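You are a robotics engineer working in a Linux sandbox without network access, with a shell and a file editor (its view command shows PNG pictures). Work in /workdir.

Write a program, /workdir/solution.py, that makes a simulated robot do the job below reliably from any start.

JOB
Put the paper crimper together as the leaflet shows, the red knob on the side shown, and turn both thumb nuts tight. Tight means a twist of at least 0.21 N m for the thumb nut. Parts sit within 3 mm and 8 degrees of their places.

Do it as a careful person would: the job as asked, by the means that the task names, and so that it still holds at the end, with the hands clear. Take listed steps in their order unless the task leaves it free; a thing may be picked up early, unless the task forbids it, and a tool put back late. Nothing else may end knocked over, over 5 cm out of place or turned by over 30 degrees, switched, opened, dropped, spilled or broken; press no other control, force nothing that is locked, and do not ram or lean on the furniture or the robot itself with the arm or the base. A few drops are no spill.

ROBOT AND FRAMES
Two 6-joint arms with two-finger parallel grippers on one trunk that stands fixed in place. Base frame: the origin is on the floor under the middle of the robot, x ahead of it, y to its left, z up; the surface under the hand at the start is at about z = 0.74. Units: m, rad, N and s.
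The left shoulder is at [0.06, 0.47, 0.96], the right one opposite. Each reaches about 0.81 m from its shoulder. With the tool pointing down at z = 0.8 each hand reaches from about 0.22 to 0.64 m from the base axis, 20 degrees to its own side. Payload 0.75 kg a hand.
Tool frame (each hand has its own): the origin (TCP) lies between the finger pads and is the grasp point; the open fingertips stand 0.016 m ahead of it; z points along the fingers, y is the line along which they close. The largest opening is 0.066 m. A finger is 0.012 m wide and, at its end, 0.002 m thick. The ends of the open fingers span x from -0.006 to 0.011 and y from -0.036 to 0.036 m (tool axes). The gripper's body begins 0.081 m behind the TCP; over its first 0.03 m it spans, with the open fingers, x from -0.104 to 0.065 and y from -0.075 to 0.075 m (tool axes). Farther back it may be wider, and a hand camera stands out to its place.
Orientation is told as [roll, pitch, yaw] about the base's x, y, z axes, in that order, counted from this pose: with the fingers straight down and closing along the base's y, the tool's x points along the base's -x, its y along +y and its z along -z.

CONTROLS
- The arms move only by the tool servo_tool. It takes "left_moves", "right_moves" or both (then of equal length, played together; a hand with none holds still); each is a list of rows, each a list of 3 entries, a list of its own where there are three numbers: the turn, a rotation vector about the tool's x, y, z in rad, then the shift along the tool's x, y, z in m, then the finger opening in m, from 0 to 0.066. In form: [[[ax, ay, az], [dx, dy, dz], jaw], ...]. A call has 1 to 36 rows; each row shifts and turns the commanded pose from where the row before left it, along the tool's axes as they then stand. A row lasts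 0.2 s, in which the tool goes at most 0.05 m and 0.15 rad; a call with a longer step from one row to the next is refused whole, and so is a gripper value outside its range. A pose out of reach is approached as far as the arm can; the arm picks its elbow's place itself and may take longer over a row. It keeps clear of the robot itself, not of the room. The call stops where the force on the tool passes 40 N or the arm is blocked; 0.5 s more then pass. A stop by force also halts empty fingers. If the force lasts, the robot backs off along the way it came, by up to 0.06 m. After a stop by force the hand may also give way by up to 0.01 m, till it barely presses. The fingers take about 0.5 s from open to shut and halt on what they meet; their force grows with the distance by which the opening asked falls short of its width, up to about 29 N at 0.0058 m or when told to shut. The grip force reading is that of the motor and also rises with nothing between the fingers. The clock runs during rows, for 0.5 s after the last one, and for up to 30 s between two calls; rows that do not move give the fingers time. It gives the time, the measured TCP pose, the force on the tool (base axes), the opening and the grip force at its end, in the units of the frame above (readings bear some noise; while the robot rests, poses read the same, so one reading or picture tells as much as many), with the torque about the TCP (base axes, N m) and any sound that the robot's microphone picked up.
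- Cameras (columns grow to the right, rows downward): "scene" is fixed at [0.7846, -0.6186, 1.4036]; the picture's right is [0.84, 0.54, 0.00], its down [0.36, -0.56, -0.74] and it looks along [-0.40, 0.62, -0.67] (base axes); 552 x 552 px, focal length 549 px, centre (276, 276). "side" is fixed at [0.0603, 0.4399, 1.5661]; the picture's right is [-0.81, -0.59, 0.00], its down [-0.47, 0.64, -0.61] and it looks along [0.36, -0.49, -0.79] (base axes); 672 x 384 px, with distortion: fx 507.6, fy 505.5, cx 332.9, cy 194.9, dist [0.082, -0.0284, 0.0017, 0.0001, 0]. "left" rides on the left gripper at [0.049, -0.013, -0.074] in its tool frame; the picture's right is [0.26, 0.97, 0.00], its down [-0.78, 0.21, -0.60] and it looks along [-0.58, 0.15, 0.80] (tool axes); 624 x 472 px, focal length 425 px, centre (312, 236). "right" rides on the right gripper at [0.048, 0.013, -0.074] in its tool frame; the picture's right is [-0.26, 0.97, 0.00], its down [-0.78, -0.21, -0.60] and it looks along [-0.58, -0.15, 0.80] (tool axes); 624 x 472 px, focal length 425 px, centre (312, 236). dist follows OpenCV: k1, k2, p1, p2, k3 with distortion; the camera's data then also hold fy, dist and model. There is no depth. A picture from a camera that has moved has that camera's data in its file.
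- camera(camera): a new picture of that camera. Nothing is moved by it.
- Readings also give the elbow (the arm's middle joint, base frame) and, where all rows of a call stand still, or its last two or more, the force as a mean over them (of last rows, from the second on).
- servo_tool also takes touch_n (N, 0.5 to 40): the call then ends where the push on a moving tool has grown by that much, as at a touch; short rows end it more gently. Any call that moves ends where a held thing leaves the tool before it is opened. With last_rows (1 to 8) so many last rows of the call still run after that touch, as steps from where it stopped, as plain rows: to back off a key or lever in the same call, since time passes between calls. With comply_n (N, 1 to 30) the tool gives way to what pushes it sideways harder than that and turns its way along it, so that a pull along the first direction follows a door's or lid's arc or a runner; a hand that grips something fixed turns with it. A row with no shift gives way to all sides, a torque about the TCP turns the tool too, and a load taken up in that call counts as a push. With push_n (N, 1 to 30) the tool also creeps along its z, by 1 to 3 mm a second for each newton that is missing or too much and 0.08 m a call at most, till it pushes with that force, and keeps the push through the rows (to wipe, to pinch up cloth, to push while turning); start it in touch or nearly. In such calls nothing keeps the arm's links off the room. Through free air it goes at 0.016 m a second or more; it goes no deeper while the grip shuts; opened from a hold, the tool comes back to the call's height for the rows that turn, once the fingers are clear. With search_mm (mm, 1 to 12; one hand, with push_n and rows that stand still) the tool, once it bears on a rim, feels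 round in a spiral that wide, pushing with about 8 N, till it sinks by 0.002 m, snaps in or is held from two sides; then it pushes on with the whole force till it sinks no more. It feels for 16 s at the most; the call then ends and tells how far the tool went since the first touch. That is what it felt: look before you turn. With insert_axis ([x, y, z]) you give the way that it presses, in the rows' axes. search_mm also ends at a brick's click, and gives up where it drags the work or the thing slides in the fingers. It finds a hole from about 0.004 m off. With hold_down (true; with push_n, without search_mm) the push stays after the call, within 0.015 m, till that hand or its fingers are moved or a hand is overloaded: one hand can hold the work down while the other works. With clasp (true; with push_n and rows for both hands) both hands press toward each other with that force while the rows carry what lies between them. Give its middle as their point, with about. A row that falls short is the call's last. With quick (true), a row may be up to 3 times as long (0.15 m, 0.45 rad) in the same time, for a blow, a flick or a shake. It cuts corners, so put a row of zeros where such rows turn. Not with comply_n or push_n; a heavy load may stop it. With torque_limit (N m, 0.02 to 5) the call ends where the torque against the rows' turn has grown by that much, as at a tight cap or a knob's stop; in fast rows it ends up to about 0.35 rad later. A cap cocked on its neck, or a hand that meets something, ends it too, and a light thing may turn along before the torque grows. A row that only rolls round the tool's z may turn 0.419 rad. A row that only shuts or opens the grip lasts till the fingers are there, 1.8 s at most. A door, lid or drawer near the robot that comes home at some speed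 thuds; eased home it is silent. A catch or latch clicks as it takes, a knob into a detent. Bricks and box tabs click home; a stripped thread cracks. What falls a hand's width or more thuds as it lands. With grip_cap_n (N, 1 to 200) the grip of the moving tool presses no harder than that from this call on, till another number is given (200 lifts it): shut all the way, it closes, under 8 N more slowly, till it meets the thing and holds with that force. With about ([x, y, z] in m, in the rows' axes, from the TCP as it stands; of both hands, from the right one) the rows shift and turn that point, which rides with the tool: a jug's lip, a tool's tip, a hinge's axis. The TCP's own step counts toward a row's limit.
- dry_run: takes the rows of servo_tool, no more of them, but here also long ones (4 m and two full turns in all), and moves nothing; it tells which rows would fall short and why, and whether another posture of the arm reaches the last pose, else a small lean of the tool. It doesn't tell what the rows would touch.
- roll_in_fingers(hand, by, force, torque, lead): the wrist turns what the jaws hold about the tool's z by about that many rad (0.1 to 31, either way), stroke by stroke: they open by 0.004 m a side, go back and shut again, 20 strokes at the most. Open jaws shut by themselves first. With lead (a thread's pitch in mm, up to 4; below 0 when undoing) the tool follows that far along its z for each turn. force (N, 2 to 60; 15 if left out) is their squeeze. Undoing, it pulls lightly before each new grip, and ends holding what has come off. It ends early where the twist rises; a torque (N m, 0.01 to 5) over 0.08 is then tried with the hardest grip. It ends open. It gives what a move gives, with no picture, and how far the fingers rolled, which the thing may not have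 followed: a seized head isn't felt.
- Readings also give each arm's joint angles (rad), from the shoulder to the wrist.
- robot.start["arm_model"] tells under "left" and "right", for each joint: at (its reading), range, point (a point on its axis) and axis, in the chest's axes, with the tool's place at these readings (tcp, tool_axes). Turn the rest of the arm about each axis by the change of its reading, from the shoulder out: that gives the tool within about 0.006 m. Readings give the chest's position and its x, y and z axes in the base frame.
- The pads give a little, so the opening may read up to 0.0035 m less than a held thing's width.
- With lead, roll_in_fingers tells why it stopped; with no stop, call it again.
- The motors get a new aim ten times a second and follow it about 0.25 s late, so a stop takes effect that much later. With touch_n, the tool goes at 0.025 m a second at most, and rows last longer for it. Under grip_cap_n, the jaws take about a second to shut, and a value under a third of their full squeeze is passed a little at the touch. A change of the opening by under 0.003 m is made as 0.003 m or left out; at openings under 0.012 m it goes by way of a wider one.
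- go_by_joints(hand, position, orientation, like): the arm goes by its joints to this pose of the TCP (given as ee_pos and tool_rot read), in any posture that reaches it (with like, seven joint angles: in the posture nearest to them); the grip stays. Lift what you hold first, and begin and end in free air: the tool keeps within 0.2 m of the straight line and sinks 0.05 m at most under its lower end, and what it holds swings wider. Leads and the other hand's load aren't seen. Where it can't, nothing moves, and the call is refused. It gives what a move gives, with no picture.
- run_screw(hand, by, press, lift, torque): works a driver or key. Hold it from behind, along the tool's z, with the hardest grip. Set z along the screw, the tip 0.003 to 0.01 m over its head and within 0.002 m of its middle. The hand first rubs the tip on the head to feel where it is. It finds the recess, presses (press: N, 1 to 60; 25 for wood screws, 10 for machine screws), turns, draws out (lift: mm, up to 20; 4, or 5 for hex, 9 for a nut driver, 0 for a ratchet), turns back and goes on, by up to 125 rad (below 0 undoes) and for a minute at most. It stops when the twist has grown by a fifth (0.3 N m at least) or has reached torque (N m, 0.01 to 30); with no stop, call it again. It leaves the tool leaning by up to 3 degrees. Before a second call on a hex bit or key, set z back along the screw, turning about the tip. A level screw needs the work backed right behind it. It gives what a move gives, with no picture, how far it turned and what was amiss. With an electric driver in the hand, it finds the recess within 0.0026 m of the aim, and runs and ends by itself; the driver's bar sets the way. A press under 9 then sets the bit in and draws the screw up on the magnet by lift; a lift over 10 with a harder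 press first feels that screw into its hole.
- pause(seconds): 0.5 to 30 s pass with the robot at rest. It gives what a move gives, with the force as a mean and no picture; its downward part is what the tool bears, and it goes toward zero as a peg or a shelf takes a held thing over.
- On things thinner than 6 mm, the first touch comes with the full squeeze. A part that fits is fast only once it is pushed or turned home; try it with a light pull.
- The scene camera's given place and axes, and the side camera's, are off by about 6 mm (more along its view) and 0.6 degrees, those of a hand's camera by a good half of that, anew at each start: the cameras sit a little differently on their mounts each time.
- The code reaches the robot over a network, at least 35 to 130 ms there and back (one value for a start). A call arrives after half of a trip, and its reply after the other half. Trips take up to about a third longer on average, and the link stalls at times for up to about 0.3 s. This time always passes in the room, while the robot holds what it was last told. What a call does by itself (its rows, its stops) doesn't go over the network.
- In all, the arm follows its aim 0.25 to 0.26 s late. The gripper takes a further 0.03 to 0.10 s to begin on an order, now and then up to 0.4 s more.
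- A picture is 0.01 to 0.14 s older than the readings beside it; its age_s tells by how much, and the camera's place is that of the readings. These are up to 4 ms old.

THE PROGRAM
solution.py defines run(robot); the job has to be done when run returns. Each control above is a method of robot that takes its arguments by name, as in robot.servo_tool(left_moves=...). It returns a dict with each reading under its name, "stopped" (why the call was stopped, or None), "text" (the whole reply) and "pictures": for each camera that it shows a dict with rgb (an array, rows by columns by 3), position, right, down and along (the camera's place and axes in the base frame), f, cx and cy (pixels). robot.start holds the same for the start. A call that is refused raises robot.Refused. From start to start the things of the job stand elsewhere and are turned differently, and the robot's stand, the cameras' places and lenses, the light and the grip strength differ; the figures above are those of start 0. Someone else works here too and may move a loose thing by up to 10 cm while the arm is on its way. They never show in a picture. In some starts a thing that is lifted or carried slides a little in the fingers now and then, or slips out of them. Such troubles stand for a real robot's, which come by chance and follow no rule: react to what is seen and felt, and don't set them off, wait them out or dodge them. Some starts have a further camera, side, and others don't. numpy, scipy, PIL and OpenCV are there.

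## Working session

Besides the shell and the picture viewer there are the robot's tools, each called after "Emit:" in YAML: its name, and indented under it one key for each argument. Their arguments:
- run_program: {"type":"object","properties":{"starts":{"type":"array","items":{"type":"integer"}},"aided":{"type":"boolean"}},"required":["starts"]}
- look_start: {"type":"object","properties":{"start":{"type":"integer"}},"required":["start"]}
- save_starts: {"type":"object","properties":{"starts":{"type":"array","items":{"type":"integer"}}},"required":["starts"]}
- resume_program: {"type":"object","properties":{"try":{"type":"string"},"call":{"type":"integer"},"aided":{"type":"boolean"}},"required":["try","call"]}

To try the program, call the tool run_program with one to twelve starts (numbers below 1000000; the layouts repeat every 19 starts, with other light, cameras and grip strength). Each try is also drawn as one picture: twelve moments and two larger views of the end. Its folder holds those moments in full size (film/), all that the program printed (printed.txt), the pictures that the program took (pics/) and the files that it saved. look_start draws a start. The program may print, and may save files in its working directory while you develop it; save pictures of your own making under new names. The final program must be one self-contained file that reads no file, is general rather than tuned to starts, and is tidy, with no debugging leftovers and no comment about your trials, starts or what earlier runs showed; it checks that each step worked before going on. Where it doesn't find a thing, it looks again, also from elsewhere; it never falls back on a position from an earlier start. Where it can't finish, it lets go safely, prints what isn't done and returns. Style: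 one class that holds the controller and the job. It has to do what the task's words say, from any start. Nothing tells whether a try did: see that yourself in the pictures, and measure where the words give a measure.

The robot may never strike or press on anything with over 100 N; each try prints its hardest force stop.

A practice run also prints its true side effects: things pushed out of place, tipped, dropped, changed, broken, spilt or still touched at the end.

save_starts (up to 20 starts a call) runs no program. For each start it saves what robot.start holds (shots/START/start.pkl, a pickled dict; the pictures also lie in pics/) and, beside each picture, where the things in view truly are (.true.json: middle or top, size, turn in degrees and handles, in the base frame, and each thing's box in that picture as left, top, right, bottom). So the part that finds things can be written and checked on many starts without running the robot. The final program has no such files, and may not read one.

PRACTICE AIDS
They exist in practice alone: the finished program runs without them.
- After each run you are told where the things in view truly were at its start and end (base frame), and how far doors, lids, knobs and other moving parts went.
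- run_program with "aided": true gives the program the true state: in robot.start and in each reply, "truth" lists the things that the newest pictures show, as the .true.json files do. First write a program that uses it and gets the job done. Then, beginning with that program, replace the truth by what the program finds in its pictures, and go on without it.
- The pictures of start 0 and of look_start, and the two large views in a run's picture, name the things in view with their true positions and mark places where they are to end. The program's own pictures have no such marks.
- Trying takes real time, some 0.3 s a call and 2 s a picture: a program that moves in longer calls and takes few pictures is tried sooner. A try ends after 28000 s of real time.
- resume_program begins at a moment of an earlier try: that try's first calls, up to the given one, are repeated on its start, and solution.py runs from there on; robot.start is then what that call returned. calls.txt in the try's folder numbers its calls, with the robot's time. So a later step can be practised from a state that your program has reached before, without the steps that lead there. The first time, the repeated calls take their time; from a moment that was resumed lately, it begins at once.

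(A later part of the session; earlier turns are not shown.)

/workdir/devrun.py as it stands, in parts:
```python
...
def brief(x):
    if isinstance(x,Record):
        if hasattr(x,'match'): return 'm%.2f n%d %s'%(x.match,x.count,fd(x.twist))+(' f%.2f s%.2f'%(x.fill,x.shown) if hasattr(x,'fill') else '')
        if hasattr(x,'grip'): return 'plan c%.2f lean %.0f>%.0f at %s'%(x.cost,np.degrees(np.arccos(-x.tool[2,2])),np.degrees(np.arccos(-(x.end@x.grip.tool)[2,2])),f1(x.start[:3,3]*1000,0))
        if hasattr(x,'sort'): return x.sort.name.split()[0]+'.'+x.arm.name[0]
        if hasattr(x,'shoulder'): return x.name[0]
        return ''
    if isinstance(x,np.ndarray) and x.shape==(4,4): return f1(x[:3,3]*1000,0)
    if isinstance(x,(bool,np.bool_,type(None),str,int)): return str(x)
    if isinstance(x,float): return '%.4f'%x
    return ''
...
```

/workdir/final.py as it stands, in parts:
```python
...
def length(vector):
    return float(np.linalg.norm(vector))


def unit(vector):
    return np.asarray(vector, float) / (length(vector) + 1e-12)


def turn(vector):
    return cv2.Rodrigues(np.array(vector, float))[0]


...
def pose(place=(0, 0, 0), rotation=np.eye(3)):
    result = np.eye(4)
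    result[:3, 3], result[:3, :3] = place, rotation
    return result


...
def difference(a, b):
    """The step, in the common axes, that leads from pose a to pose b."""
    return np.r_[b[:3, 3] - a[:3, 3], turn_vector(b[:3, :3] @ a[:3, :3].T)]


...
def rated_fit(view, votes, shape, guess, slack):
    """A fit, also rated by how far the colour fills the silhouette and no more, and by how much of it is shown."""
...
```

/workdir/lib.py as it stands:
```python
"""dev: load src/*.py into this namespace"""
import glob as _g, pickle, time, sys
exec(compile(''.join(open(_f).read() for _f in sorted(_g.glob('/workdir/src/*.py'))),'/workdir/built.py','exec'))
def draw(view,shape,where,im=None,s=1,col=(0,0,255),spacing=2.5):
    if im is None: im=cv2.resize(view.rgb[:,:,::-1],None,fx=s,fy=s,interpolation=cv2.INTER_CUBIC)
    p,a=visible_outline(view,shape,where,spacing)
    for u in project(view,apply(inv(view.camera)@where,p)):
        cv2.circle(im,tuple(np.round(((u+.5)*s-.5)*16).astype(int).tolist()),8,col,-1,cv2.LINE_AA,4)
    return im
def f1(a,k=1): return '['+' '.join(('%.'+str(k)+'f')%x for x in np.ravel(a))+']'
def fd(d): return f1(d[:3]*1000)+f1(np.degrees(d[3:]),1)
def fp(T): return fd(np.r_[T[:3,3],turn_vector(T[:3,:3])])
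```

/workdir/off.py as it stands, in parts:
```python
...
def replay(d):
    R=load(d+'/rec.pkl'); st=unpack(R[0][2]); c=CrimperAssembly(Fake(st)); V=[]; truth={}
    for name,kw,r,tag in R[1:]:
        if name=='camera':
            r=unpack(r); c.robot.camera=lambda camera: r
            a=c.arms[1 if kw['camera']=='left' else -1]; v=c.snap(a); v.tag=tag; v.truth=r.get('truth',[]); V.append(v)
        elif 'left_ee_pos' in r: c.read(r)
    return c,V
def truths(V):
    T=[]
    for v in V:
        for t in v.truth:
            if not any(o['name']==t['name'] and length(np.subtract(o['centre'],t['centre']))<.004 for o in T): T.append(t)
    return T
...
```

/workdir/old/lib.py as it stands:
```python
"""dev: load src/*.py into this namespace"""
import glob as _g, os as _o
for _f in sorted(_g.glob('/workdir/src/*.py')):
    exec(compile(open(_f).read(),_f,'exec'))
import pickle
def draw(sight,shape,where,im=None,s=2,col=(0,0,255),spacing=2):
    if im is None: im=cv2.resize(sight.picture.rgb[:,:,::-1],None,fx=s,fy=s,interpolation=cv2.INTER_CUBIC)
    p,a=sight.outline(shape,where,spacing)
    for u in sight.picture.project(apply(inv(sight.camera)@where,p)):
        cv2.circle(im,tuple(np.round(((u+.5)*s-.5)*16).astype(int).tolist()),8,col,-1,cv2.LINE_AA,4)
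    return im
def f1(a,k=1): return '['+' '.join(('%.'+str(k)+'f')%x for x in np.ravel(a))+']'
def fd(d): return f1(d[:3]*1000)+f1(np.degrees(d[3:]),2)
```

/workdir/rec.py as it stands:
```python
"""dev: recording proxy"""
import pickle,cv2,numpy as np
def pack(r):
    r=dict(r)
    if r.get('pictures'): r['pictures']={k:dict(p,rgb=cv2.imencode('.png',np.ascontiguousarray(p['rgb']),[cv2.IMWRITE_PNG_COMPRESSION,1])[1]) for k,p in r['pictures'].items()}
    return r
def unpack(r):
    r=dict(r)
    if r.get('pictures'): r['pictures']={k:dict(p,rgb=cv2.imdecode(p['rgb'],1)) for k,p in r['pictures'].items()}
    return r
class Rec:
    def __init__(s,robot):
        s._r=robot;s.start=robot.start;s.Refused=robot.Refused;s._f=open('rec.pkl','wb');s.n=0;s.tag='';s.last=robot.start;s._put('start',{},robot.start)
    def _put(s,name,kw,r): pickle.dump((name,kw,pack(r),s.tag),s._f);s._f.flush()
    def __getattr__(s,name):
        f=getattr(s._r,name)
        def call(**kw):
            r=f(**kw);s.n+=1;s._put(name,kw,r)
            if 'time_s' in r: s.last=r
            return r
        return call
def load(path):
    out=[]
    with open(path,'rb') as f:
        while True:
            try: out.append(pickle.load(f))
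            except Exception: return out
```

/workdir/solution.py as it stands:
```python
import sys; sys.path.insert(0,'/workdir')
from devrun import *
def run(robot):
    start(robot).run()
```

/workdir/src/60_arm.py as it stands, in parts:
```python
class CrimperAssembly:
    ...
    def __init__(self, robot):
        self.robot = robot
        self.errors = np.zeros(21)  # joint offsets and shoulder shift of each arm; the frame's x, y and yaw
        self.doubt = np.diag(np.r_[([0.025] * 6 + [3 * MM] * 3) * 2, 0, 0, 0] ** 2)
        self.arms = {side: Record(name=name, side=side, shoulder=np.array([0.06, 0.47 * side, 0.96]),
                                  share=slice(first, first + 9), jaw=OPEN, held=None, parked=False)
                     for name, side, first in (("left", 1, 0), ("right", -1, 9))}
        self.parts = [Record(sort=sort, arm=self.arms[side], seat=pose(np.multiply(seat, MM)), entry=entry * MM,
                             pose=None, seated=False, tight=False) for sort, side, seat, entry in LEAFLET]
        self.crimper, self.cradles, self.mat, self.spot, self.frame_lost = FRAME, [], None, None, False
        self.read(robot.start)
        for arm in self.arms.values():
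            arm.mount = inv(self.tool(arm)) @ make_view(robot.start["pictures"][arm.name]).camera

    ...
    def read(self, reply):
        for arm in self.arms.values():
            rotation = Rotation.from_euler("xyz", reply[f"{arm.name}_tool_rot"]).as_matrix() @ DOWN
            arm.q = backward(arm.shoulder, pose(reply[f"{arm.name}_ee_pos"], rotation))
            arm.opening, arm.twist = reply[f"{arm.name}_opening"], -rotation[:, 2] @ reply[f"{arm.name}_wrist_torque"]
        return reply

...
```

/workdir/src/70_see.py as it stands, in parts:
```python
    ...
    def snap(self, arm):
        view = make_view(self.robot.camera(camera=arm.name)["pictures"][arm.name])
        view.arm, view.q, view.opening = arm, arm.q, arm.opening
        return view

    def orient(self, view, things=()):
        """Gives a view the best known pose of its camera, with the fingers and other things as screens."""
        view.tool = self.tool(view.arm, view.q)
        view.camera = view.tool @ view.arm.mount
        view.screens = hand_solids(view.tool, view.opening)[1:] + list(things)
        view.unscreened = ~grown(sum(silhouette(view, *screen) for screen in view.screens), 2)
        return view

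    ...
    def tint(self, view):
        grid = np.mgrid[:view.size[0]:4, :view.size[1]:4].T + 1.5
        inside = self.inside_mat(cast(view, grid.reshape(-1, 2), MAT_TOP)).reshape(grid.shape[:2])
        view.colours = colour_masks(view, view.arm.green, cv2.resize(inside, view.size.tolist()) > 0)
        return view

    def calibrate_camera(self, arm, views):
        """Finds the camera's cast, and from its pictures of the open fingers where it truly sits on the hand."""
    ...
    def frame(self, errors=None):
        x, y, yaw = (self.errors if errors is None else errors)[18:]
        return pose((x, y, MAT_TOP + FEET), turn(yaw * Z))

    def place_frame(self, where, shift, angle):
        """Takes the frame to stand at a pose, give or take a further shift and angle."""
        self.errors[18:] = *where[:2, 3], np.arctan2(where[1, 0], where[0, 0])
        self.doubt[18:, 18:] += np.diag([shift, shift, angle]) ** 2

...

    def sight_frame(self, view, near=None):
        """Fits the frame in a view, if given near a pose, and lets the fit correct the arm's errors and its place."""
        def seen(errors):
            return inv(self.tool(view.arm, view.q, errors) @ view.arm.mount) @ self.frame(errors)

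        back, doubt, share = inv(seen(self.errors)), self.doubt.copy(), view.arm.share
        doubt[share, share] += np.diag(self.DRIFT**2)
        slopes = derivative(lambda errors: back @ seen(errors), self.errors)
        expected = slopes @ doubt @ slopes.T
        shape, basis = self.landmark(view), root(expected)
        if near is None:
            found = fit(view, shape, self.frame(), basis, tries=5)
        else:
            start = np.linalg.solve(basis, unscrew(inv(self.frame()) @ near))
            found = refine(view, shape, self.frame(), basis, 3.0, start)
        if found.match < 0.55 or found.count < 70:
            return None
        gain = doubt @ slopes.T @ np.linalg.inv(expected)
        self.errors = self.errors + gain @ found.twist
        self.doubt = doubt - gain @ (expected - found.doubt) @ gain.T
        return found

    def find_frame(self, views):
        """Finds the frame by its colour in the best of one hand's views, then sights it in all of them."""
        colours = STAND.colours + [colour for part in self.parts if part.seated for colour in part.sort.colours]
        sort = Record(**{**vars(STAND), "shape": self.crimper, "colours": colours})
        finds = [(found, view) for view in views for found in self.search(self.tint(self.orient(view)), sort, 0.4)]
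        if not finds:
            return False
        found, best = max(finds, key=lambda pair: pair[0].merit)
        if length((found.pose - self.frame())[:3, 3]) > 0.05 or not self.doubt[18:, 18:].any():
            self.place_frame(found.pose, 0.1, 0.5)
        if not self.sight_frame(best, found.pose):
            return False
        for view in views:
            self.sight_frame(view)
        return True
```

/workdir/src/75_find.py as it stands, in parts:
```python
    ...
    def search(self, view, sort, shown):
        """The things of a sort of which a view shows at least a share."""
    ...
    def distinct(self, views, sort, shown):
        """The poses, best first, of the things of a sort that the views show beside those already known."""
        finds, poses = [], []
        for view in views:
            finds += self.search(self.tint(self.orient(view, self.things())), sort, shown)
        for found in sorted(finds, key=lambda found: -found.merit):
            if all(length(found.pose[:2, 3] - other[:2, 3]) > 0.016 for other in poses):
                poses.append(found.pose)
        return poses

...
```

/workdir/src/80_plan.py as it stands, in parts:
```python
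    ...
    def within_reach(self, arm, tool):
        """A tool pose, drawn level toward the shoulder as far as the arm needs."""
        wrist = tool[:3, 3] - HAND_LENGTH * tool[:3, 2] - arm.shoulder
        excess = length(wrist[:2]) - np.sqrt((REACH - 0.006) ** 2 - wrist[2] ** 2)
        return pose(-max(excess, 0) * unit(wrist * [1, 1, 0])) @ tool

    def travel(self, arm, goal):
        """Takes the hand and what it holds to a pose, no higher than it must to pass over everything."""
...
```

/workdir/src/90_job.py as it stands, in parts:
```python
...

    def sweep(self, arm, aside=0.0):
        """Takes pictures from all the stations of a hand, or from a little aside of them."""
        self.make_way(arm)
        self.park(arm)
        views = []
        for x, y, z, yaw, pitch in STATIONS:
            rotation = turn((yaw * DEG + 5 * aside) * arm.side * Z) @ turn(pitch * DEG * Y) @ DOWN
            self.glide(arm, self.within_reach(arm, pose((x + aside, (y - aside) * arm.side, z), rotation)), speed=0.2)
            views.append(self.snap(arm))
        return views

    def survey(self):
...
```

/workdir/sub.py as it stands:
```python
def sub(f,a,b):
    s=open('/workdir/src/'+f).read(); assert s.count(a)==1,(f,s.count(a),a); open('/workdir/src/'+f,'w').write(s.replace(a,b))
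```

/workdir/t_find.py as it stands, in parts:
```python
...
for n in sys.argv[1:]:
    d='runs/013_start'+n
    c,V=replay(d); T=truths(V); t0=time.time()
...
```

```bash
cd /workdir && tail -12 /tmp/bash_jobs.1000/5983a6763b1f/stdout; cat > t2.py <<'EOF'
from off import *
for n in sys.argv[1:]:
    d='runs/013_start'+n
    c,V=replay(d); T=truths(V); S=[v for v in V if v.tag=='survey']
    f=[t for t in T if 'frame' in t['name']][0]['centre']; print(n,'true',f[0]+.0175,f[1])
    sf=c.sight_frame; se=c.search
    def g(v,near=None):
        r=sf(v,near); print('  sight',S.index(v),near is not None,r and 'm%.2f n%d %s'%(r.match,r.count,fd(r.twist)),f1(c.errors[18:]*1000,0),f1(c.errors[v.arm.share]*1000,0)); return r
    def h(v,*a):
        r=se(v,*a); print('  search',S.index(v),['m%.2f f%.2f s%.2f M%.2f %s'%(x.match,x.fill,x.shown,x.merit,fp(x.pose)) for x in r]); return r
    c.sight_frame=g; c.search=h
    for a in c.arms.values():
        vs=[v for v in S if v.arm is a]; c.calibrate_camera(a,vs); c.find_frame(vs)
EOF
./py t2.py 7 10
```

```text
4 [8 -2 -5]  fee:3 kno:1 bra:1 bra:2(19/29) pla:1 nyl:1 nyl:3(32/30) bri:5 nut:1 nut:1 cr 4 10+34s
5 [-4 8 16]  fee:2 kno:2 bra:2 bra:2(88/90) pla:1 nyl:1 nyl:1 bri:2 nut:0 nut:1 cr 4 13+61s
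NO FRAME
7 [-3 1 3]  fee:2 kno:13 bra:1 bra:5 pla:25 nyl:25(89/90) nyl:318 bri:2 nut:1 nut:5 cr 6 11+72s
8 [-0 3 2]  fee:2 kno:4 bra:3 bra:1 pla:3 nyl:1(41/44) nyl:1 bri:1 nut:1 nut:4 cr 4 11+57s
9 [-3 5 13]  fee:22 kno:3 bra:1 bra:1(89/90) pla:3 nyl:3(18/29) nyl:1 bri:5 nut:2 nut:1 cr 4 12+49s
10 [18 -13 -25]  fee:4 kno:1 bra:1 bra:1 pla:4 nyl:20 nyl:19 bri:3 nut:31 nut:1 cr 6 10+60s
12 [5 4 10]  fee:3 kno:4 bra:2 bra:1 pla:1 nyl:2 nyl:2 bri:1 nut:1 nut:5 cr 4 8+35s
13 [-3 2 5]  fee:2 kno:2 bra:2(20/19) bra:1 pla:1 nyl:2 nyl:1 bri:2 nut:2 nut:1 cr 4 10+47s
17 [0 1 3]  fee:2 kno:2 bra:1 bra:3(86/90) pla:4 nyl:1 nyl:2(89/90) bri:2 nut:2 nut:4 cr 4 11+49s
18 [-5 1 -3]  fee:3 kno:2 bra:1(19/22) bra:2 pla:2 nyl:2 nyl:2 bri:2 nut:1 nut:2 cr 4 11+39s
6 [-3 5 12]  fee:3 kno:1 bra:2 bra:2 pla:26 nyl:1 nyl:1 bri:2 nut:1 nut:2 cr 4 10+37s
7 true 0.5355 0.075
  search 0 []Traceback (most recent call last):
  File "/workdir/t2.py", line 13, in <module>
    vs=[v for v in S if v.arm is a]; c.calibrate_camera(a,vs); c.find_frame(vs)
                                                               ~~~~~~~~~~~~^^^^
  File "/workdir/built.py", line 810, in find_frame
  File "/workdir/t2.py", line 10, in h
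    r=se(v,*a); print('  search',S.index(v),['m%.2f f%.2f s%.2f M%.2f %s'%(x.match,x.fill,x.shown,x.merit,fp(x.pose)) for x in r]); return r
                                 ~~~~~~~^^^
ValueError: The truth value of an array with more than one element is ambiguous. Use a.any() or a.all()
```

```bash
cd /workdir && sed -i 's/S.index(v)/[id(x) for x in S].index(id(v))/g' t2.py && ./py t2.py 7 10
```

```text
7 true 0.5355 0.075
  search 0 []
  search 1 ['m0.91 f0.94 s1.00 M2.21 [540.3 78.6 757.2][-0.2 -1.6 1.8]']
  search 2 ['m0.91 f0.94 s1.00 M2.23 [541.6 76.1 755.9][-0.2 -1.5 1.6]']
  search 3 ['m0.90 f0.95 s0.99 M2.24 [550.0 80.0 750.5][0.5 -1.3 1.7]']
  search 4 ['m0.91 f0.94 s0.89 M2.18 [545.7 75.3 753.3][-0.0 -1.7 1.6]']
  sight 3 True m0.90 n489 [-0.1 0.4 0.9][0.5 -1.3 0.0] [542 77 34] [0 1 4 -14 16 -0 0 0 1]
  sight 0 False None [542 77 34] [0 1 4 -14 16 -0 0 0 1]
  sight 1 False m0.88 n559 [-10.6 7.8 0.4][0.2 -0.0 -0.0] [530 72 -5] [2 -0 6 -15 12 39 0 -0 0]
  sight 2 False m0.89 n699 [0.2 0.7 0.1][0.0 -0.0 -0.0] [533 76 4] [9 -1 7 -15 12 38 0 -0 0]
  sight 3 False m0.89 n488 [0.3 -0.6 0.8][-0.1 -0.0 -0.0] [533 76 4] [8 -0 5 -14 13 38 0 -0 -0]
  sight 4 False m0.89 n659 [-0.5 0.0 -0.5][0.0 0.0 -0.0] [533 76 3] [8 -1 5 -14 14 38 0 -0 -0]
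  search 5 []
  search 6 []
  search 7 ['m0.71 f0.86 s0.97 M1.80 [546.7 79.1 760.8][-0.6 -3.7 177.6]']
  search 8 ['m0.59 f0.94 s0.82 M1.79 [572.4 117.1 738.2][0.0 0.7 0.3]']
  search 9 []
  sight 7 True None [533 76 3] [0 0 0 0 0 0 0 0 0]
10 true 0.5854999999999999 -0.025
  search 0 []
  search 1 ['m0.95 f0.92 s0.68 M2.12 [578.9 -19.6 741.7][-1.2 2.0 1.8]']
  search 2 ['m0.92 f0.87 s1.00 M2.17 [584.8 -23.1 751.4][-2.0 1.6 1.9]']
  search 3 ['m0.60 f0.91 s0.84 M1.77 [611.1 -70.3 741.7][-3.1 1.0 1.0]']
  search 4 ['m0.92 f0.92 s0.77 M2.11 [586.2 -29.0 756.6][-2.3 1.4 1.6]']
  sight 2 True m0.92 n605 [-0.1 0.1 1.6][-1.9 1.6 0.0] [591 -15 12] [-0 1 2 44 3 7 -0 -0 0]
  sight 0 False None [591 -15 12] [-0 1 2 44 3 7 -0 -0 0]
  sight 1 False m0.95 n267 [1.6 -0.4 0.9][0.1 -0.1 0.0] [595 -14 22] [3 10 -9 43 5 1 -0 0 0]
  sight 2 False m0.92 n605 [-0.2 0.1 -0.3][-0.0 0.0 -0.0] [595 -15 22] [2 12 -12 43 6 -0 -0 -0 0]
  sight 3 False m0.90 n208 [1.2 0.6 0.0][0.0 0.0 0.0] [594 -14 20] [3 8 -8 43 5 3 -0 -0 -0]
  sight 4 False m0.90 n357 [-0.5 0.2 -0.5][0.0 0.1 -0.0] [594 -14 20] [3 6 -6 44 5 3 0 -0 -1]
  search 5 []
  search 6 ['m0.93 f0.96 s1.00 M2.29 [582.5 -70.7 734.9][-0.5 2.4 -6.0]']
  search 7 ['m0.91 f0.92 s1.00 M2.22 [588.8 -52.7 738.2][0.8 3.0 -6.1]']
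  search 8 ['m0.87 f0.95 s0.95 M2.18 [617.3 -34.1 752.0][1.9 2.2 -5.9]']
  search 9 ['m0.91 f0.86 s0.49 M1.95 [600.8 -39.6 747.2][1.0 1.8 -6.0]']
  sight 6 True m0.93 n441 [0.6 0.1 -15.1][-0.6 2.2 0.0] [600 -65 -97] [0 -1 -5 -33 -17 0 -0 -0 -1]
  sight 5 False None [600 -65 -97] [0 -1 -5 -33 -17 0 -0 -0 -1]
  sight 6 False m0.93 n442 [-0.1 0.1 0.3][-0.0 0.1 0.0] [600 -65 -98] [-1 0 -5 -34 -19 1 -0 -0 -1]
  sight 7 False m0.89 n614 [2.1 12.9 -1.2][0.5 0.6 0.0] [602 -37 -24] [-7 9 -14 -35 -22 -80 -0 -0 -0]
  sight 8 False m0.86 n385 [0.2 0.8 0.9][0.1 0.1 0.0] [602 -36 -21] [-5 10 -15 -36 -23 -80 -0 -0 -0]
  sight 9 False m0.90 n240 [-0.5 0.6 -0.2][-0.0 0.0 0.0] [604 -38 -25] [-10 9 -16 -36 -21 -81 0 -0 -1]
```

```bash
cd /workdir && cat > t3.py <<'EOF'
from off import *
d='runs/013_start7'
c,V=replay(d); S=[v for v in V if v.tag=='survey']
for a in c.arms.values():
    vs=[v for v in S if v.arm is a]; m=a.mount; c.calibrate_camera(a,vs); print(fd(difference(m,a.mount)))
    if a.side==1: c.find_frame(vs)
ims=[]
for v in S[6:10]:
    c.tint(c.orient(v)); im=draw(v,FRAME,c.frame()); 
    cs=cv2.findContours(np.uint8(v.colours['blue']),cv2.RETR_LIST,cv2.CHAIN_APPROX_NONE)[0]; cv2.drawContours(im,cs,-1,(0,255,255),1)
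    ims.append(im)
cv2.imwrite('v/a.png',np.vstack([np.hstack(ims[:2]),np.hstack(ims[2:])]))
EOF
./py t3.py
```

```text
[0.8 0.9 1.6][0.1 -0.1 -0.2]
[2.9 1.0 1.9][0.1 0.3 -0.1]
```

View /workdir/v/a.png

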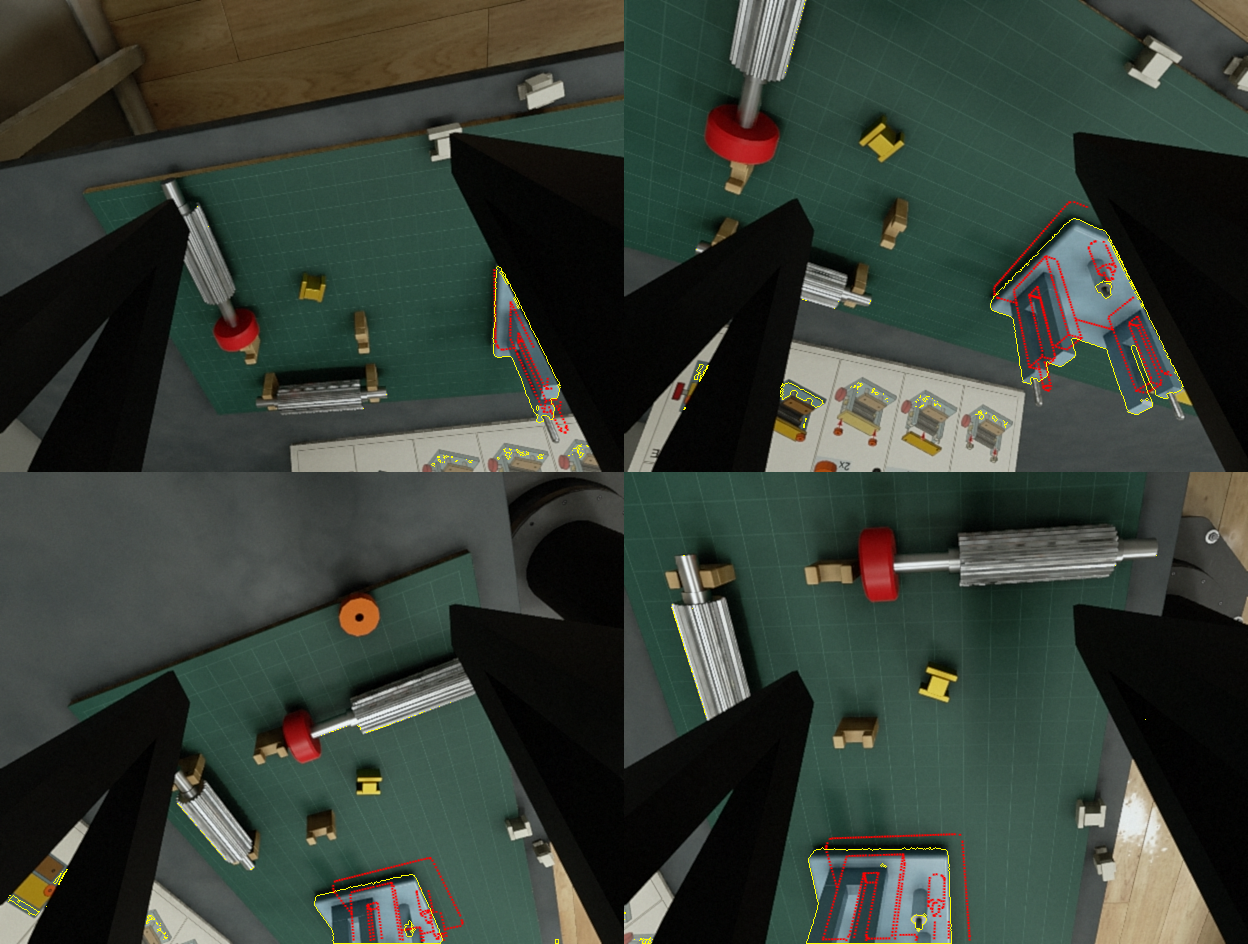

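```bash
cd /workdir && cat > e.py <<'EOF'
from sub import sub
s=open('src/70_see.py').read()
a=s.index('    def find_frame')
s=s[:a]+'''    def find_frame(self, views):
        """Finds the frame in one hand's views, near its last place or else by its colour, and sights it in them all."""
        views = sorted(views, key=lambda view: -self.tint(self.orient(view)).colours["blue"].sum())
        if not any(self.sight_frame(view, least=0.75) for view in views[:3]):
            colours = STAND.colours + [colour for part in self.parts if part.seated for colour in part.sort.colours]
            sort = Record(**{**vars(STAND), "shape": self.crimper, "colours": colours})
            finds = [(found, view) for view in views for found in self.search(self.orient(view), sort, 0.4)]
            found, best = max(finds, key=lambda pair: pair[0].match, default=(None, None))
            if found is None or found.match < 0.72:
                return False
            self.place_frame(found.pose, 0.1, 0.5)
            if not self.sight_frame(best, near=found.pose):
                return False
        for view in views:
            self.sight_frame(view)
        return True
'''
open('src/70_see.py','w').write(s)
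sub('70_see.py','def sight_frame(self, view, near=None):','def sight_frame(self, view, near=None, least=0.55):')
sub('70_see.py','found.match < 0.55 or','found.match < least or')
sub('60_arm.py','([0.025] * 6 + [3 * MM] * 3)','([0.02] * 3 + [0.035] * 3 + [3 * MM] * 3)')
sub('75_find.py','''        for found in sorted(finds, key=lambda found: -found.merit):
''','''        for found in finds:
            found.backing = sum(other.merit for other in finds if length((other.pose - found.pose)[:3, 3]) < 0.01)
        for found in sorted(finds, key=lambda found: -found.merit - 0.3 * found.backing):
''')
sub('90_job.py','''    def sweep(self, arm, aside=0.0):
        """Takes pictures from all the stations of a hand, or from a little aside of them."""''','''    def gaze(self, arm, place, aside=0.0):
        """Takes a picture of a place from well above it."""
        way = turn(8 * aside * Z) @ unit((place - arm.shoulder) * [1, 1, 0])
        tool = pose((place - 0.15 * way) * [1, 1, 0] + 0.96 * Z, turn(np.arctan2(way[1], way[0]) * Z) @ DOWN)
        self.travel(arm, self.within_reach(arm, tool))
        return self.snap(arm)

    def sweep(self, arm, aside=0.0):
        """Takes pictures from a hand's stations, or from a little aside of them, and of the frame if it is known."""''')
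sub('90_job.py','''            views.append(self.snap(arm))
        return views
''','''            views.append(self.snap(arm))
        return views + ([self.gaze(arm, self.frame()[:3, 3], aside)] if self.errors.any() else [])
''')
EOF
./py e.py; ./py t2.py 7 10 | grep -v search
```

```text
7 true 0.5355 0.075Traceback (most recent call last):
  File "/workdir/t2.py", line 13, in <module>
    vs=[v for v in S if v.arm is a]; c.calibrate_camera(a,vs); c.find_frame(vs)
                                                               ~~~~~~~~~~~~^^^^
  File "/workdir/built.py", line 809, in find_frame
  File "/workdir/built.py", line 809, in <genexpr>
TypeError: g() got an unexpected keyword argument 'least'
```

```bash
cd /workdir && sed -i 's/def g(v,near=None):/def g(v,near=None,**k):/; s/r=sf(v,near)/r=sf(v,near,**k)/' t2.py && ./py t2.py 7 10 | grep -v search
```

```text
7 true 0.5355 0.075
  sight 2 False None [0 0 0] [0 0 0 0 0 0 0 0 0]
  sight 4 False None [0 0 0] [0 0 0 0 0 0 0 0 0]
  sight 1 False None [0 0 0] [0 0 0 0 0 0 0 0 0]
  sight 2 True m0.91 n700 [0.0 0.0 6.0][-0.2 -1.5 0.0] [532 79 37] [0 0 2 -17 18 -2 0 -0 0]
  sight 2 False m0.91 n700 [-0.0 -0.1 0.1][-0.0 -0.0 -0.0] [532 79 36] [-0 0 2 -17 18 -2 0 0 0]
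  sight 4 False m0.89 n656 [4.1 -3.5 1.1][0.1 -0.4 -0.0] [531 70 0] [-0 9 -8 -20 20 35 -0 0 0]
  sight 1 False m0.90 n561 [-2.0 0.9 -1.2][0.1 0.1 -0.1] [531 72 -2] [4 4 -0 -18 15 40 0 0 1]
  sight 3 False m0.90 n490 [2.0 -0.5 2.2][-0.1 -0.1 0.0] [529 71 -7] [1 2 3 -16 15 42 0 0 0]
  sight 0 False None [529 71 -7] [1 2 3 -16 15 42 0 0 0]
  sight 7 False m0.84 n497 [15.9 6.6 12.0][2.2 -0.2 -2.2] [530 72 -5] [9 0 5 -21 24 -25 -0 -0 0]
  sight 7 False m0.85 n497 [-0.0 0.1 -0.0][0.0 0.0 -0.0] [530 72 -5] [9 -0 5 -22 24 -24 -0 -0 0]
  sight 9 False m0.91 n265 [0.5 0.1 -0.1][-0.0 -0.0 -0.0] [530 72 -4] [7 -0 6 -21 23 -27 -0 0 0]
  sight 8 False m0.68 n172 [-0.0 0.0 -0.6][-0.0 0.0 -0.0] [531 73 -4] [7 1 4 -21 24 -29 -0 0 1]
  sight 6 False m0.83 n170 [1.1 -1.4 1.1][-0.1 -0.1 -0.1] [531 73 -3] [7 5 -0 -19 23 -32 -0 0 0]
  sight 5 False None [531 73 -3] [7 5 -0 -19 23 -32 -0 0 0]
10 true 0.5854999999999999 -0.025
  sight 2 False None [0 0 0] [0 0 0 0 0 0 0 0 0]
  sight 4 False None [0 0 0] [0 0 0 0 0 0 0 0 0]
  sight 1 False None [0 0 0] [0 0 0 0 0 0 0 0 0]
  sight 1 True m0.94 n268 [0.5 0.1 -8.4][-1.1 2.0 0.0] [593 -14 22] [-0 1 1 40 2 0 -0 -0 -0]
  sight 2 False m0.92 n607 [-1.0 -0.7 1.2][-0.2 0.1 -0.1] [593 -16 17] [-1 7 -5 43 3 2 0 -0 -0]
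  sight 4 False m0.91 n357 [-0.3 0.3 -0.3][0.0 0.1 0.0] [594 -15 20] [0 6 -5 44 3 0 0 0 -0]
  sight 1 False m0.95 n267 [0.7 -0.1 0.7][-0.0 -0.1 0.0] [594 -14 22] [1 8 -7 43 4 -1 -0 -0 -1]
  sight 3 False m0.89 n211 [0.8 0.3 0.3][-0.0 -0.0 0.0] [594 -14 21] [1 5 -5 43 4 0 -0 -0 -1]
  sight 0 False None [594 -14 21] [1 5 -5 43 4 0 -0 -0 -1]
  sight 7 False m0.90 n614 [-2.9 -38.7 -11.6][0.9 3.0 -7.2] [586 -23 3] [27 -1 -3 -40 -22 -69 -0 0 -0]
  sight 7 False m0.90 n613 [0.3 -0.4 0.1][-0.0 0.0 -0.0] [586 -24 3] [29 -1 -1 -40 -25 -67 -0 0 -0]
  sight 9 False m0.90 n243 [1.9 1.9 1.1][-0.1 -0.2 -0.1] [589 -21 10] [20 9 -13 -37 -25 -85 -0 1 0]
  sight 6 False m0.93 n443 [0.8 0.3 1.4][0.0 -0.1 -0.0] [589 -20 9] [21 11 -14 -35 -24 -84 -1 0 -0]
  sight 8 False m0.86 n388 [-0.1 -0.1 -0.1][0.0 0.0 -0.0] [589 -20 9] [21 10 -14 -35 -24 -84 -1 0 -0]
  sight 5 False None [589 -20 9] [21 10 -14 -35 -24 -84 -1 0 -0]
```

Emit:
run_program:
  starts: [6,3,0,2]

```text
start 6: the program ran to its end; ended at 881 s after 507 calls; force stops 0; side effects: none; picture: runs/034_start6/film.png
truly, at the start (base frame, m): roller with red knob middle [0.519, -0.3, 0.777], turned -90.0 degrees; plain roller middle [0.604, -0.285, 0.777], turned -90.0 degrees; brass spacer block middle [0.332, -0.039, 0.758], turned -100.0 degrees; nylon pressure block middle [0.334, -0.118, 0.757], turned 180.0 degrees; brass spacer block middle [0.363, -0.282, 0.758], turned -43.0 degrees; nylon pressure block middle [0.349, 0.13, 0.757], turned -60.0 degrees; crimper bridge middle [0.6, 0.235, 0.761], turned -90.0 degrees; feed plate middle [0.505, 0.285, 0.762], turned -90.0 degrees; thumb nut middle [0.353, 0.347, 0.756], turned -125.0 degrees; thumb nut middle [0.385, -0.382, 0.756], turned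 -8.0 degrees; crimper frame middle [0.518, -0.025, 0.808], turned -90.0 degrees; crimper project board middle [0.5, -0.025, 0.759], turned -90.0 degrees
truly, at the end (base frame, m): roller with red knob middle [0.44, -0.035, 0.791], turned -91.0 degrees; plain roller middle [0.439, -0.019, 0.822], turned -91.0 degrees; brass spacer block middle [0.44, 0.038, 0.806], turned -91.0 degrees; nylon pressure block middle [0.439, -0.078, 0.836], turned 89.0 degrees; brass spacer block middle [0.439, -0.078, 0.806], turned -91.0 degrees; nylon pressure block middle [0.44, 0.038, 0.836], turned -91.0 degrees; crimper bridge middle [0.44, -0.021, 0.849], turned -91.0 degrees; feed plate middle [0.386, -0.019, 0.797], turned -91.0 degrees; thumb nut middle [0.423, 0.038, 0.861], turned -164.0 degrees; thumb nut middle [0.456, -0.078, 0.861], turned -107.0 degrees
The crimper is put together and both nuts are tight.

start 3: the program ran to its end; ended at 1202 s after 744 calls; force stops 0; side effects: none; picture: runs/034_start3/film.png
truly, at the start (base frame, m): roller with red knob middle [0.469, -0.2, 0.777], turned -90.0 degrees; plain roller middle [0.554, -0.185, 0.777], turned -90.0 degrees; brass spacer block middle [0.291, 0.18, 0.758], turned -27.0 degrees; nylon pressure block middle [0.321, 0.231, 0.757], turned -64.0 degrees; brass spacer block middle [0.305, -0.019, 0.758], turned 119.0 degrees; nylon pressure block middle [0.287, 0.092, 0.757], turned -24.0 degrees; crimper bridge middle [0.55, 0.335, 0.761], turned -90.0 degrees; feed plate middle [0.455, 0.385, 0.762], turned -90.0 degrees; thumb nut middle [0.343, 0.441, 0.756], turned -95.0 degrees; thumb nut middle [0.324, -0.31, 0.756], turned -17.0 degrees; crimper frame middle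 [0.467, 0.075, 0.808], turned -90.0 degrees; crimper project board middle [0.45, 0.075, 0.759], turned -90.0 degrees
truly, at the end (base frame, m): roller with red knob middle [0.43, -0.003, 0.791], turned -84.0 degrees; plain roller middle [0.429, 0.011, 0.822], turned -84.0 degrees; brass spacer block middle [0.423, 0.069, 0.806], turned -84.0 degrees; nylon pressure block middle [0.423, 0.069, 0.836], turned -84.0 degrees; brass spacer block middle [0.435, -0.046, 0.806], turned 96.0 degrees; nylon pressure block middle [0.434, -0.046, 0.836], turned -84.0 degrees; crimper bridge middle [0.428, 0.011, 0.849], turned -85.0 degrees; feed plate middle [0.376, 0.006, 0.797], turned -84.0 degrees; thumb nut middle [0.406, 0.067, 0.861], turned -143.0 degrees; thumb nut middle [0.451, -0.045, 0.861], turned -92.0 degrees
Stopped: the frame does not come within reach
Not done: right thumb nut not tight

start 0: the program ran to its end; ended at 904 s after 527 calls; force stops 0; side effects: none; picture: runs/034_start0/film.png
truly, at the start (base frame, m): roller with red knob middle [0.469, -0.3, 0.777], turned -90.0 degrees; plain roller middle [0.554, -0.285, 0.777], turned -90.0 degrees; brass spacer block middle [0.328, -0.103, 0.758], turned -23.0 degrees; nylon pressure block middle [0.289, 0.073, 0.757], turned 144.0 degrees; brass spacer block middle [0.49, -0.126, 0.758], turned -10.0 degrees; nylon pressure block middle [0.32, -0.025, 0.757], turned -65.0 degrees; crimper bridge middle [0.55, 0.235, 0.761], turned -90.0 degrees; feed plate middle [0.455, 0.285, 0.762], turned -90.0 degrees; thumb nut middle [0.346, 0.287, 0.756], turned -79.0 degrees; thumb nut middle [0.312, -0.375, 0.756], turned 123.0 degrees; crimper frame middle [0.468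, -0.025, 0.808], turned -90.0 degrees; crimper project board middle [0.45, -0.025, 0.759], turned -90.0 degrees
truly, at the end (base frame, m): roller with red knob middle [0.435, -0.025, 0.791], turned -93.0 degrees; plain roller middle [0.436, -0.011, 0.822], turned -92.0 degrees; brass spacer block middle [0.439, 0.048, 0.806], turned 88.0 degrees; nylon pressure block middle [0.439, 0.047, 0.836], turned -92.0 degrees; brass spacer block middle [0.434, -0.069, 0.806], turned -92.0 degrees; nylon pressure block middle [0.434, -0.069, 0.836], turned -92.0 degrees; crimper bridge middle [0.436, -0.011, 0.849], turned -92.0 degrees; feed plate middle [0.382, -0.008, 0.797], turned -92.0 degrees; thumb nut middle [0.421, 0.048, 0.861], turned -122.0 degrees; thumb nut middle [0.45, -0.069, 0.861], turned -124.0 degrees
The crimper is put together and both nuts are tight.

start 2: the program ran to its end; ended at 943 s after 539 calls; force stops 0; side effects: none; picture: runs/034_start2/film.png
truly, at the start (base frame, m): roller with red knob middle [0.519, -0.25, 0.777], turned -90.0 degrees; plain roller middle [0.604, -0.235, 0.777], turned -90.0 degrees; brass spacer block middle [0.363, -0.087, 0.758], turned -152.0 degrees; nylon pressure block middle [0.388, 0.06, 0.757], turned -161.0 degrees; brass spacer block middle [0.477, -0.132, 0.758], turned -123.0 degrees; nylon pressure block middle [0.525, 0.254, 0.757], turned -92.0 degrees; crimper bridge middle [0.6, 0.285, 0.761], turned -90.0 degrees; feed plate middle [0.505, 0.335, 0.762], turned -90.0 degrees; thumb nut middle [0.384, 0.328, 0.756], turned -66.0 degrees; thumb nut middle [0.352, -0.326, 0.756], turned -165.0 degrees; crimper frame middle [0.517, 0.025, 0.808], turned -90.0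 degrees; crimper project board middle [0.5, 0.025, 0.759], turned -90.0 degrees
truly, at the end (base frame, m): roller with red knob middle [0.531, 0.01, 0.791], turned -92.0 degrees; plain roller middle [0.532, 0.025, 0.822], turned -92.0 degrees; brass spacer block middle [0.534, 0.083, 0.806], turned -92.0 degrees; nylon pressure block middle [0.53, -0.033, 0.836], turned -92.0 degrees; brass spacer block middle [0.53, -0.033, 0.806], turned -92.0 degrees; nylon pressure block middle [0.535, 0.083, 0.836], turned -92.0 degrees; crimper bridge middle [0.532, 0.024, 0.849], turned -92.0 degrees; feed plate middle [0.479, 0.027, 0.797], turned -92.0 degrees; thumb nut middle [0.517, 0.084, 0.861], turned 66.0 degrees; thumb nut middle [0.547, -0.034, 0.861], turned 16.0 degrees
The crimper is put together and both nuts are tight.
```

```bash
cd /workdir && ./lg 6 '>tighten' | grep -v -e set_jaw -e '  settle' -e 'sight_frame' | awk '/>install/{skip=1} /^ *[0-9]+ +[0-9]+ install/{skip=0} !skip' | cut -c1-150 | head -130
```

```text
/workdir/runs/034_start6
 245   388 >tighten thumb.l 0.1153
 246   390  travel l [421 44 911] -> True [-0.7 0.6 -1.9][0.0 -0.0 -0.3]
 248   390  sight_nut thumb.l -> True z 116.1 frame [435.6 -17.4 -0.7]
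 249   392  glide l [421 44 882] -> True [0.5 -1.0 0.2][-0.0 -0.1 -0.3]
 252   401  orbit l 2.0500 -> True jaw 25.0 T 0.07 z 131.6
 255   409  orbit l -2.0500 -> True jaw 42.1 T -0.01 z 131.3
 256   409  sight_nut thumb.l -> True z 115.7 frame [435.1 -16.6 -0.7]
 260   419  orbit l 2.0500 -> True jaw 25.0 T 0.06 z 134.4
 263   428  orbit l -2.0500 -> True jaw 42.1 T -0.02 z 134.7
 264   428  sight_nut thumb.l -> True z 115.0 frame [435.0 -16.4 -0.7]
 269   438  orbit l 2.0500 -> True jaw 25.7 T 0.02 z 132.2
 272   446  orbit l -2.0500 -> True jaw 41.7 T -0.06 z 134.7
 273   446  sight_nut thumb.l -> True z 114.2 frame [435.2 -16.5 -0.7]
 279   458  orbit l 2.0500 -> True jaw 26.5 T 0.01 z 130.4
 282   466  orbit l -2.0500 -> True jaw 41.7 T -0.03 z 129.4
 283   466  sight_nut thumb.l -> True z 113.5 frame [435.0 -16.2 -0.7]
 287   476  orbit l 2.0500 -> True jaw 26.9 T 0.07 z 130.1
 290   485  orbit l -2.0500 -> True jaw 41.7 T -0.02 z 134.3
 291   485  sight_nut thumb.l -> True z 112.8 frame [434.8 -15.9 -0.7]
 295   495  orbit l 2.0500 -> True jaw 26.5 T 0.06 z 129.8
 298   503  orbit l -2.0500 -> True jaw 42.5 T 0.00 z 130.3
 299   503  sight_nut thumb.l -> True z 112.5 frame [435.0 -15.9 -0.7]
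 303   513  orbit l 2.0500 -> True jaw 25.0 T 0.04 z 129.7
 306   522  orbit l -2.0500 -> True jaw 42.1 T -0.02 z 129.0
 307   522  sight_nut thumb.l -> True z 111.4 frame [434.9 -15.7 -0.7]
 312   532  orbit l 2.0500 -> True jaw 25.0 T 0.06 z 129.3
 315   541  orbit l -2.0500 -> True jaw 42.1 T 0.02 z 131.3
 316   541  sight_nut thumb.l -> True z 111.0 frame [435.9 -15.2 -0.7]
 321   551  orbit l 2.0500 -> True jaw 25.0 T 0.09 z 129.6
 324   560  orbit l -2.0500 -> True jaw 42.1 T -0.01 z 131.2
 325   560  sight_nut thumb.l -> True z 110.5 frame [435.7 -14.7 -0.7]
 329   568   !! stopped in row 16 (left hand): the torque grew by the amount asked; the commanded pose is now the measured one ["l
 329   568  orbit l 2.0500 -> False jaw 25.0 T -0.29 z 128.6
 335   574  wrench l -> True 
 338   576  sight_nut thumb.l -> True z 109.7 frame [436.9 -14.7 -0.7]
 340   578   glide l [421 42 921] -> True [-1.6 1.3 -15.4][1.2 1.2 -0.1]
 340   578  let_go l 0.0420 0.0400 -> None 
 340   578 tighten thumb.l 0.1153 -> None [436.9 -14.7 -0.7]
 340   578 CHECKPOINT install
 367   626 install thumb.r -> None [437.5 -15.9 -0.7]
 367   626 CHECKPOINT tighten
 367   626 >tighten thumb.r 0.1153
 369   636  travel r [450 -73 911] -> True [-0.1 0.3 1.5][-0.0 0.2 -0.1]
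 371   636  sight_nut thumb.r -> True z 114.8 frame [437.3 -15.0 -0.2]
 372   637  glide r [451 -72 880] -> True [-1.9 0.5 -2.6][-0.1 0.4 -0.1]
 377   648  orbit r 2.0500 -> True jaw 25.4 T 0.09 z 129.4
 380   656  orbit r -2.0500 -> True jaw 42.5 T 0.01 z 130.5
 381   656  sight_nut thumb.r -> True z 113.8 frame [439.2 -15.3 -0.2]
 384   665  orbit r 2.0500 -> True jaw 25.0 T 0.02 z 130.4
 387   674  orbit r -2.0500 -> True jaw 42.1 T 0.02 z 133.3
 388   674  sight_nut thumb.r -> True z 113.4 frame [438.6 -16.0 -0.2]
 394   686  orbit r 2.0500 -> True jaw 25.0 T 0.06 z 129.5
 397   694  orbit r -2.0500 -> True jaw 42.1 T 0.02 z 131.8
 398   694  sight_nut thumb.r -> True z 112.8 frame [438.0 -17.3 -0.2]
 403   705  orbit r 2.0500 -> True jaw 25.4 T 0.05 z 129.7
 406   714  orbit r -2.0500 -> True jaw 42.1 T -0.02 z 133.3
 407   714  sight_nut thumb.r -> True z 112.1 frame [438.6 -17.2 -0.2]
 411   724  orbit r 2.0500 -> True jaw 25.4 T 0.01 z 128.7
 414   733  orbit r -2.0500 -> True jaw 42.1 T -0.00 z 130.7
 415   733  sight_nut thumb.r -> True z 111.5 frame [437.5 -18.6 -0.2]
 420   743  orbit r 2.0500 -> True jaw 25.4 T 0.07 z 126.9
 423   752  orbit r -2.0500 -> True jaw 42.1 T -0.00 z 128.7
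 424   752  sight_nut thumb.r -> True z 110.8 frame [437.8 -18.6 -0.2]
 427   761  orbit r 2.0500 -> True jaw 25.4 T 0.03 z 128.8
 430   769  orbit r -2.0500 -> True jaw 42.1 T 0.02 z 130.3
 431   769  sight_nut thumb.r -> True z 110.3 frame [438.7 -18.7 -0.2]
 436   780  orbit r 2.0500 -> True jaw 25.4 T 0.04 z 126.3
 439   788  orbit r -2.0500 -> True jaw 42.1 T -0.03 z 128.4
 440   788  sight_nut thumb.r -> True z 109.6 frame [439.4 -18.6 -0.2]
 444   798  orbit r 2.0500 -> True jaw 25.0 T 0.10 z 126.1
 447   807  orbit r -2.0500 -> True jaw 42.1 T -0.01 z 127.8
 448   807  sight_nut thumb.r -> True z 109.3 frame [439.6 -18.9 -0.2]
 453   816   !! stopped in row 21 (right hand): the torque grew by the amount asked; the commanded pose is now the measured one ["
 453   816  orbit r 2.0500 -> False jaw 25.0 T -0.22 z 127.9
 461   823  wrench r -> True 
 464   825  sight_nut thumb.r -> True z 108.3 frame [439.6 -20.6 -0.2]
 466   827   glide r [459 -78 920] -> True [-1.3 -1.8 -14.1][-1.2 0.9 -0.2]
 466   827  let_go r 0.0420 0.0400 -> None 
 466   827 tighten thumb.r 0.1153 -> None [439.6 -20.6 -0.2]
 466   827 CHECKPOINT tighten
 466   827 >tighten thumb.l 0.1153
 467   831  travel r [240 -420 1000] -> True [-7.3 3.7 -3.0][-1.0 0.8 -1.1]
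 469   836  travel l [424 41 905] -> True [-1.1 -0.7 -0.5][-0.2 0.1 0.0]
 471   836  sight_nut thumb.l -> True z 110.0 frame [438.1 -19.5 -0.2]
 472   838  glide l [423 42 875] -> True [-1.6 -0.4 -1.7][-0.2 0.1 -0.1]
 476   842   !! stopped in row 3 (left hand): the torque grew by the amount asked; the commanded pose is now the measured one ["le
 476   842  orbit l 2.0500 -> False jaw 26.9 T -0.27 z 128.0
 496   861  wrench l -> True 
 499   863  sight_nut thumb.l -> True z 110.2 frame [437.8 -17.7 -0.2]
 501   865   glide l [424 41 922] -> True [-2.5 2.2 -15.0][1.5 1.2 0.0]
 501   865  let_go l 0.0420 0.0400 -> None 
 501   865 tighten thumb.l 0.1153 -> None [437.8 -17.7 -0.2]
 501   865 CHECKPOINT draw_frame
 501   865 >draw_frame [533 -21 750]
 502   869  travel l [240 420 1000] -> True [5.9 1.3 -1.9][1.5 1.2 -1.2]
 504   875  travel r [437 -98 885] -> True [0.5 -0.4 -1.9][-0.2 0.1 -0.4]
 505   875 draw_frame [533 -21 750] -> None [437.8 -17.7 -0.2]
 506   880 travel r [240 -420 1000] -> True [-0.7 0.4 -0.7][-0.0 -0.1 -0.1]
```

```bash
cd /workdir && ./lg 3 '>tighten' | grep -e tighten -e draw_frame -e wrench -e sight_nut -e 'sweep' -e '!!' -e find_frame | cut -c1-120 | head -70
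```

```text
 289   455 >tighten thumb.l 0.1153
 292   458  sight_nut thumb.l -> True z 114.4 frame [417.6 6.5 0.1]
 302   479  sight_nut thumb.l -> True z 113.5 frame [417.7 6.6 0.1]
 312   501  sight_nut thumb.l -> True z 112.9 frame [417.1 7.1 0.1]
 321   521  sight_nut thumb.l -> True z 112.2 frame [417.1 6.8 0.1]
 329   541  sight_nut thumb.l -> True z 111.4 frame [416.9 7.8 0.1]
 336   559  sight_nut thumb.l -> True z 111.1 frame [416.8 8.0 0.1]
 345   578  sight_nut thumb.l -> True z 110.5 frame [416.4 8.6 0.1]
 353   597  sight_nut thumb.l -> True z 109.4 frame [416.2 8.8 0.1]
 360   615  sight_nut thumb.l -> True z 109.1 frame [415.7 9.0 0.1]
 369   635  sight_nut thumb.l -> True z 108.5 frame [415.7 9.1 0.1]
 374   647   !! stopped in row 18 (left hand): the torque grew by the amount asked; the commanded pose is now the measur
 394   667  wrench l -> True 
 397   669  sight_nut thumb.l -> True z 107.9 frame [418.5 10.0 0.1]
 399   671 tighten thumb.l 0.1153 -> None [418.5 10.0 0.1]
 420   699 CHECKPOINT tighten
 420   699 >tighten thumb.r 0.1153
 424   709  sight_nut thumb.r -> True z 115.5 frame [418.4 11.1 0.5]
 434   731  sight_nut thumb.r -> True z 115.0 frame [417.7 9.2 0.5]
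 444   751  sight_nut thumb.r -> True z 114.4 frame [418.7 9.2 0.5]
 453   771  sight_nut thumb.r -> True z 113.6 frame [418.7 9.3 0.5]
 461   791  sight_nut thumb.r -> True z 113.2 frame [420.5 8.4 0.5]
 470   811  sight_nut thumb.r -> True z 112.3 frame [420.5 8.4 0.5]
 479   831  sight_nut thumb.r -> True z 111.7 frame [420.5 8.4 0.5]
 487   850  sight_nut thumb.r -> True z 111.2 frame [420.7 8.4 0.5]
 494   869  sight_nut thumb.r -> True z 110.6 frame [420.9 8.3 0.5]
 501   886  sight_nut thumb.r -> True z 110.2 frame [420.7 8.4 0.5]
 507   897   !! stopped in row 14 (right hand): the torque grew by the amount asked; the commanded pose is now the measu
 537   928  wrench r -> False 
 541   935  sight_nut thumb.r -> True z 109.3 frame [421.2 7.1 0.5]
 551   943  sight_nut thumb.r -> True z 109.6 frame [421.2 7.2 0.5]
 558   951   !! stopped in row 4 (right hand): the held thing left the tool; the commanded pose is now the measured one 
 588   982  wrench r -> False 
 592   986  sight_nut thumb.r -> True z 109.5 frame [424.1 7.3 0.5]
 599   994   !! stopped in row 2 (right hand): the held thing left the tool; the commanded pose is now the measured one 
 629  1025  wrench r -> False 
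 633  1029  sight_nut thumb.r -> True z 109.5 frame [431.0 10.6 0.5]
 643  1038  sight_nut thumb.r -> True z 109.6 frame [431.0 10.6 0.5]
 653  1048  sight_nut thumb.r -> True z 109.7 frame [431.6 10.7 0.5]
 663  1057  sight_nut thumb.r -> True z 109.5 frame [431.8 10.7 0.5]
 673  1066  sight_nut thumb.r -> True z 109.5 frame [431.8 10.9 0.5]
 684  1077  CHECKPOINT draw_frame
 684  1077  >draw_frame [415 5 750]
 688  1089  draw_frame [415 5 750] -> None [431.8 10.9 0.5]
 702  1110  sweep l 0 ->  
 702  1110  find_frame  -> True 
 702  1110  CHECKPOINT draw_frame
 702  1110  >draw_frame [415 5 750]
 706  1134  draw_frame [415 5 750] -> None [426.5 8.8 5.2]
 720  1154  sweep l 0 ->  
 720  1154  find_frame  -> True 
 720  1154  CHECKPOINT draw_frame
 720  1154  >draw_frame [415 5 750]
 724  1165  draw_frame [415 5 750] -> None [426.7 8.8 5.3]
 738  1185  sweep l 0 ->  
 738  1185  find_frame  -> True 
 738  1185  CHECKPOINT draw_frame
 738  1185  >draw_frame [415 5 750]
 742  1196  draw_frame [415 5 750] -> None [426.8 8.6 5.3]
```

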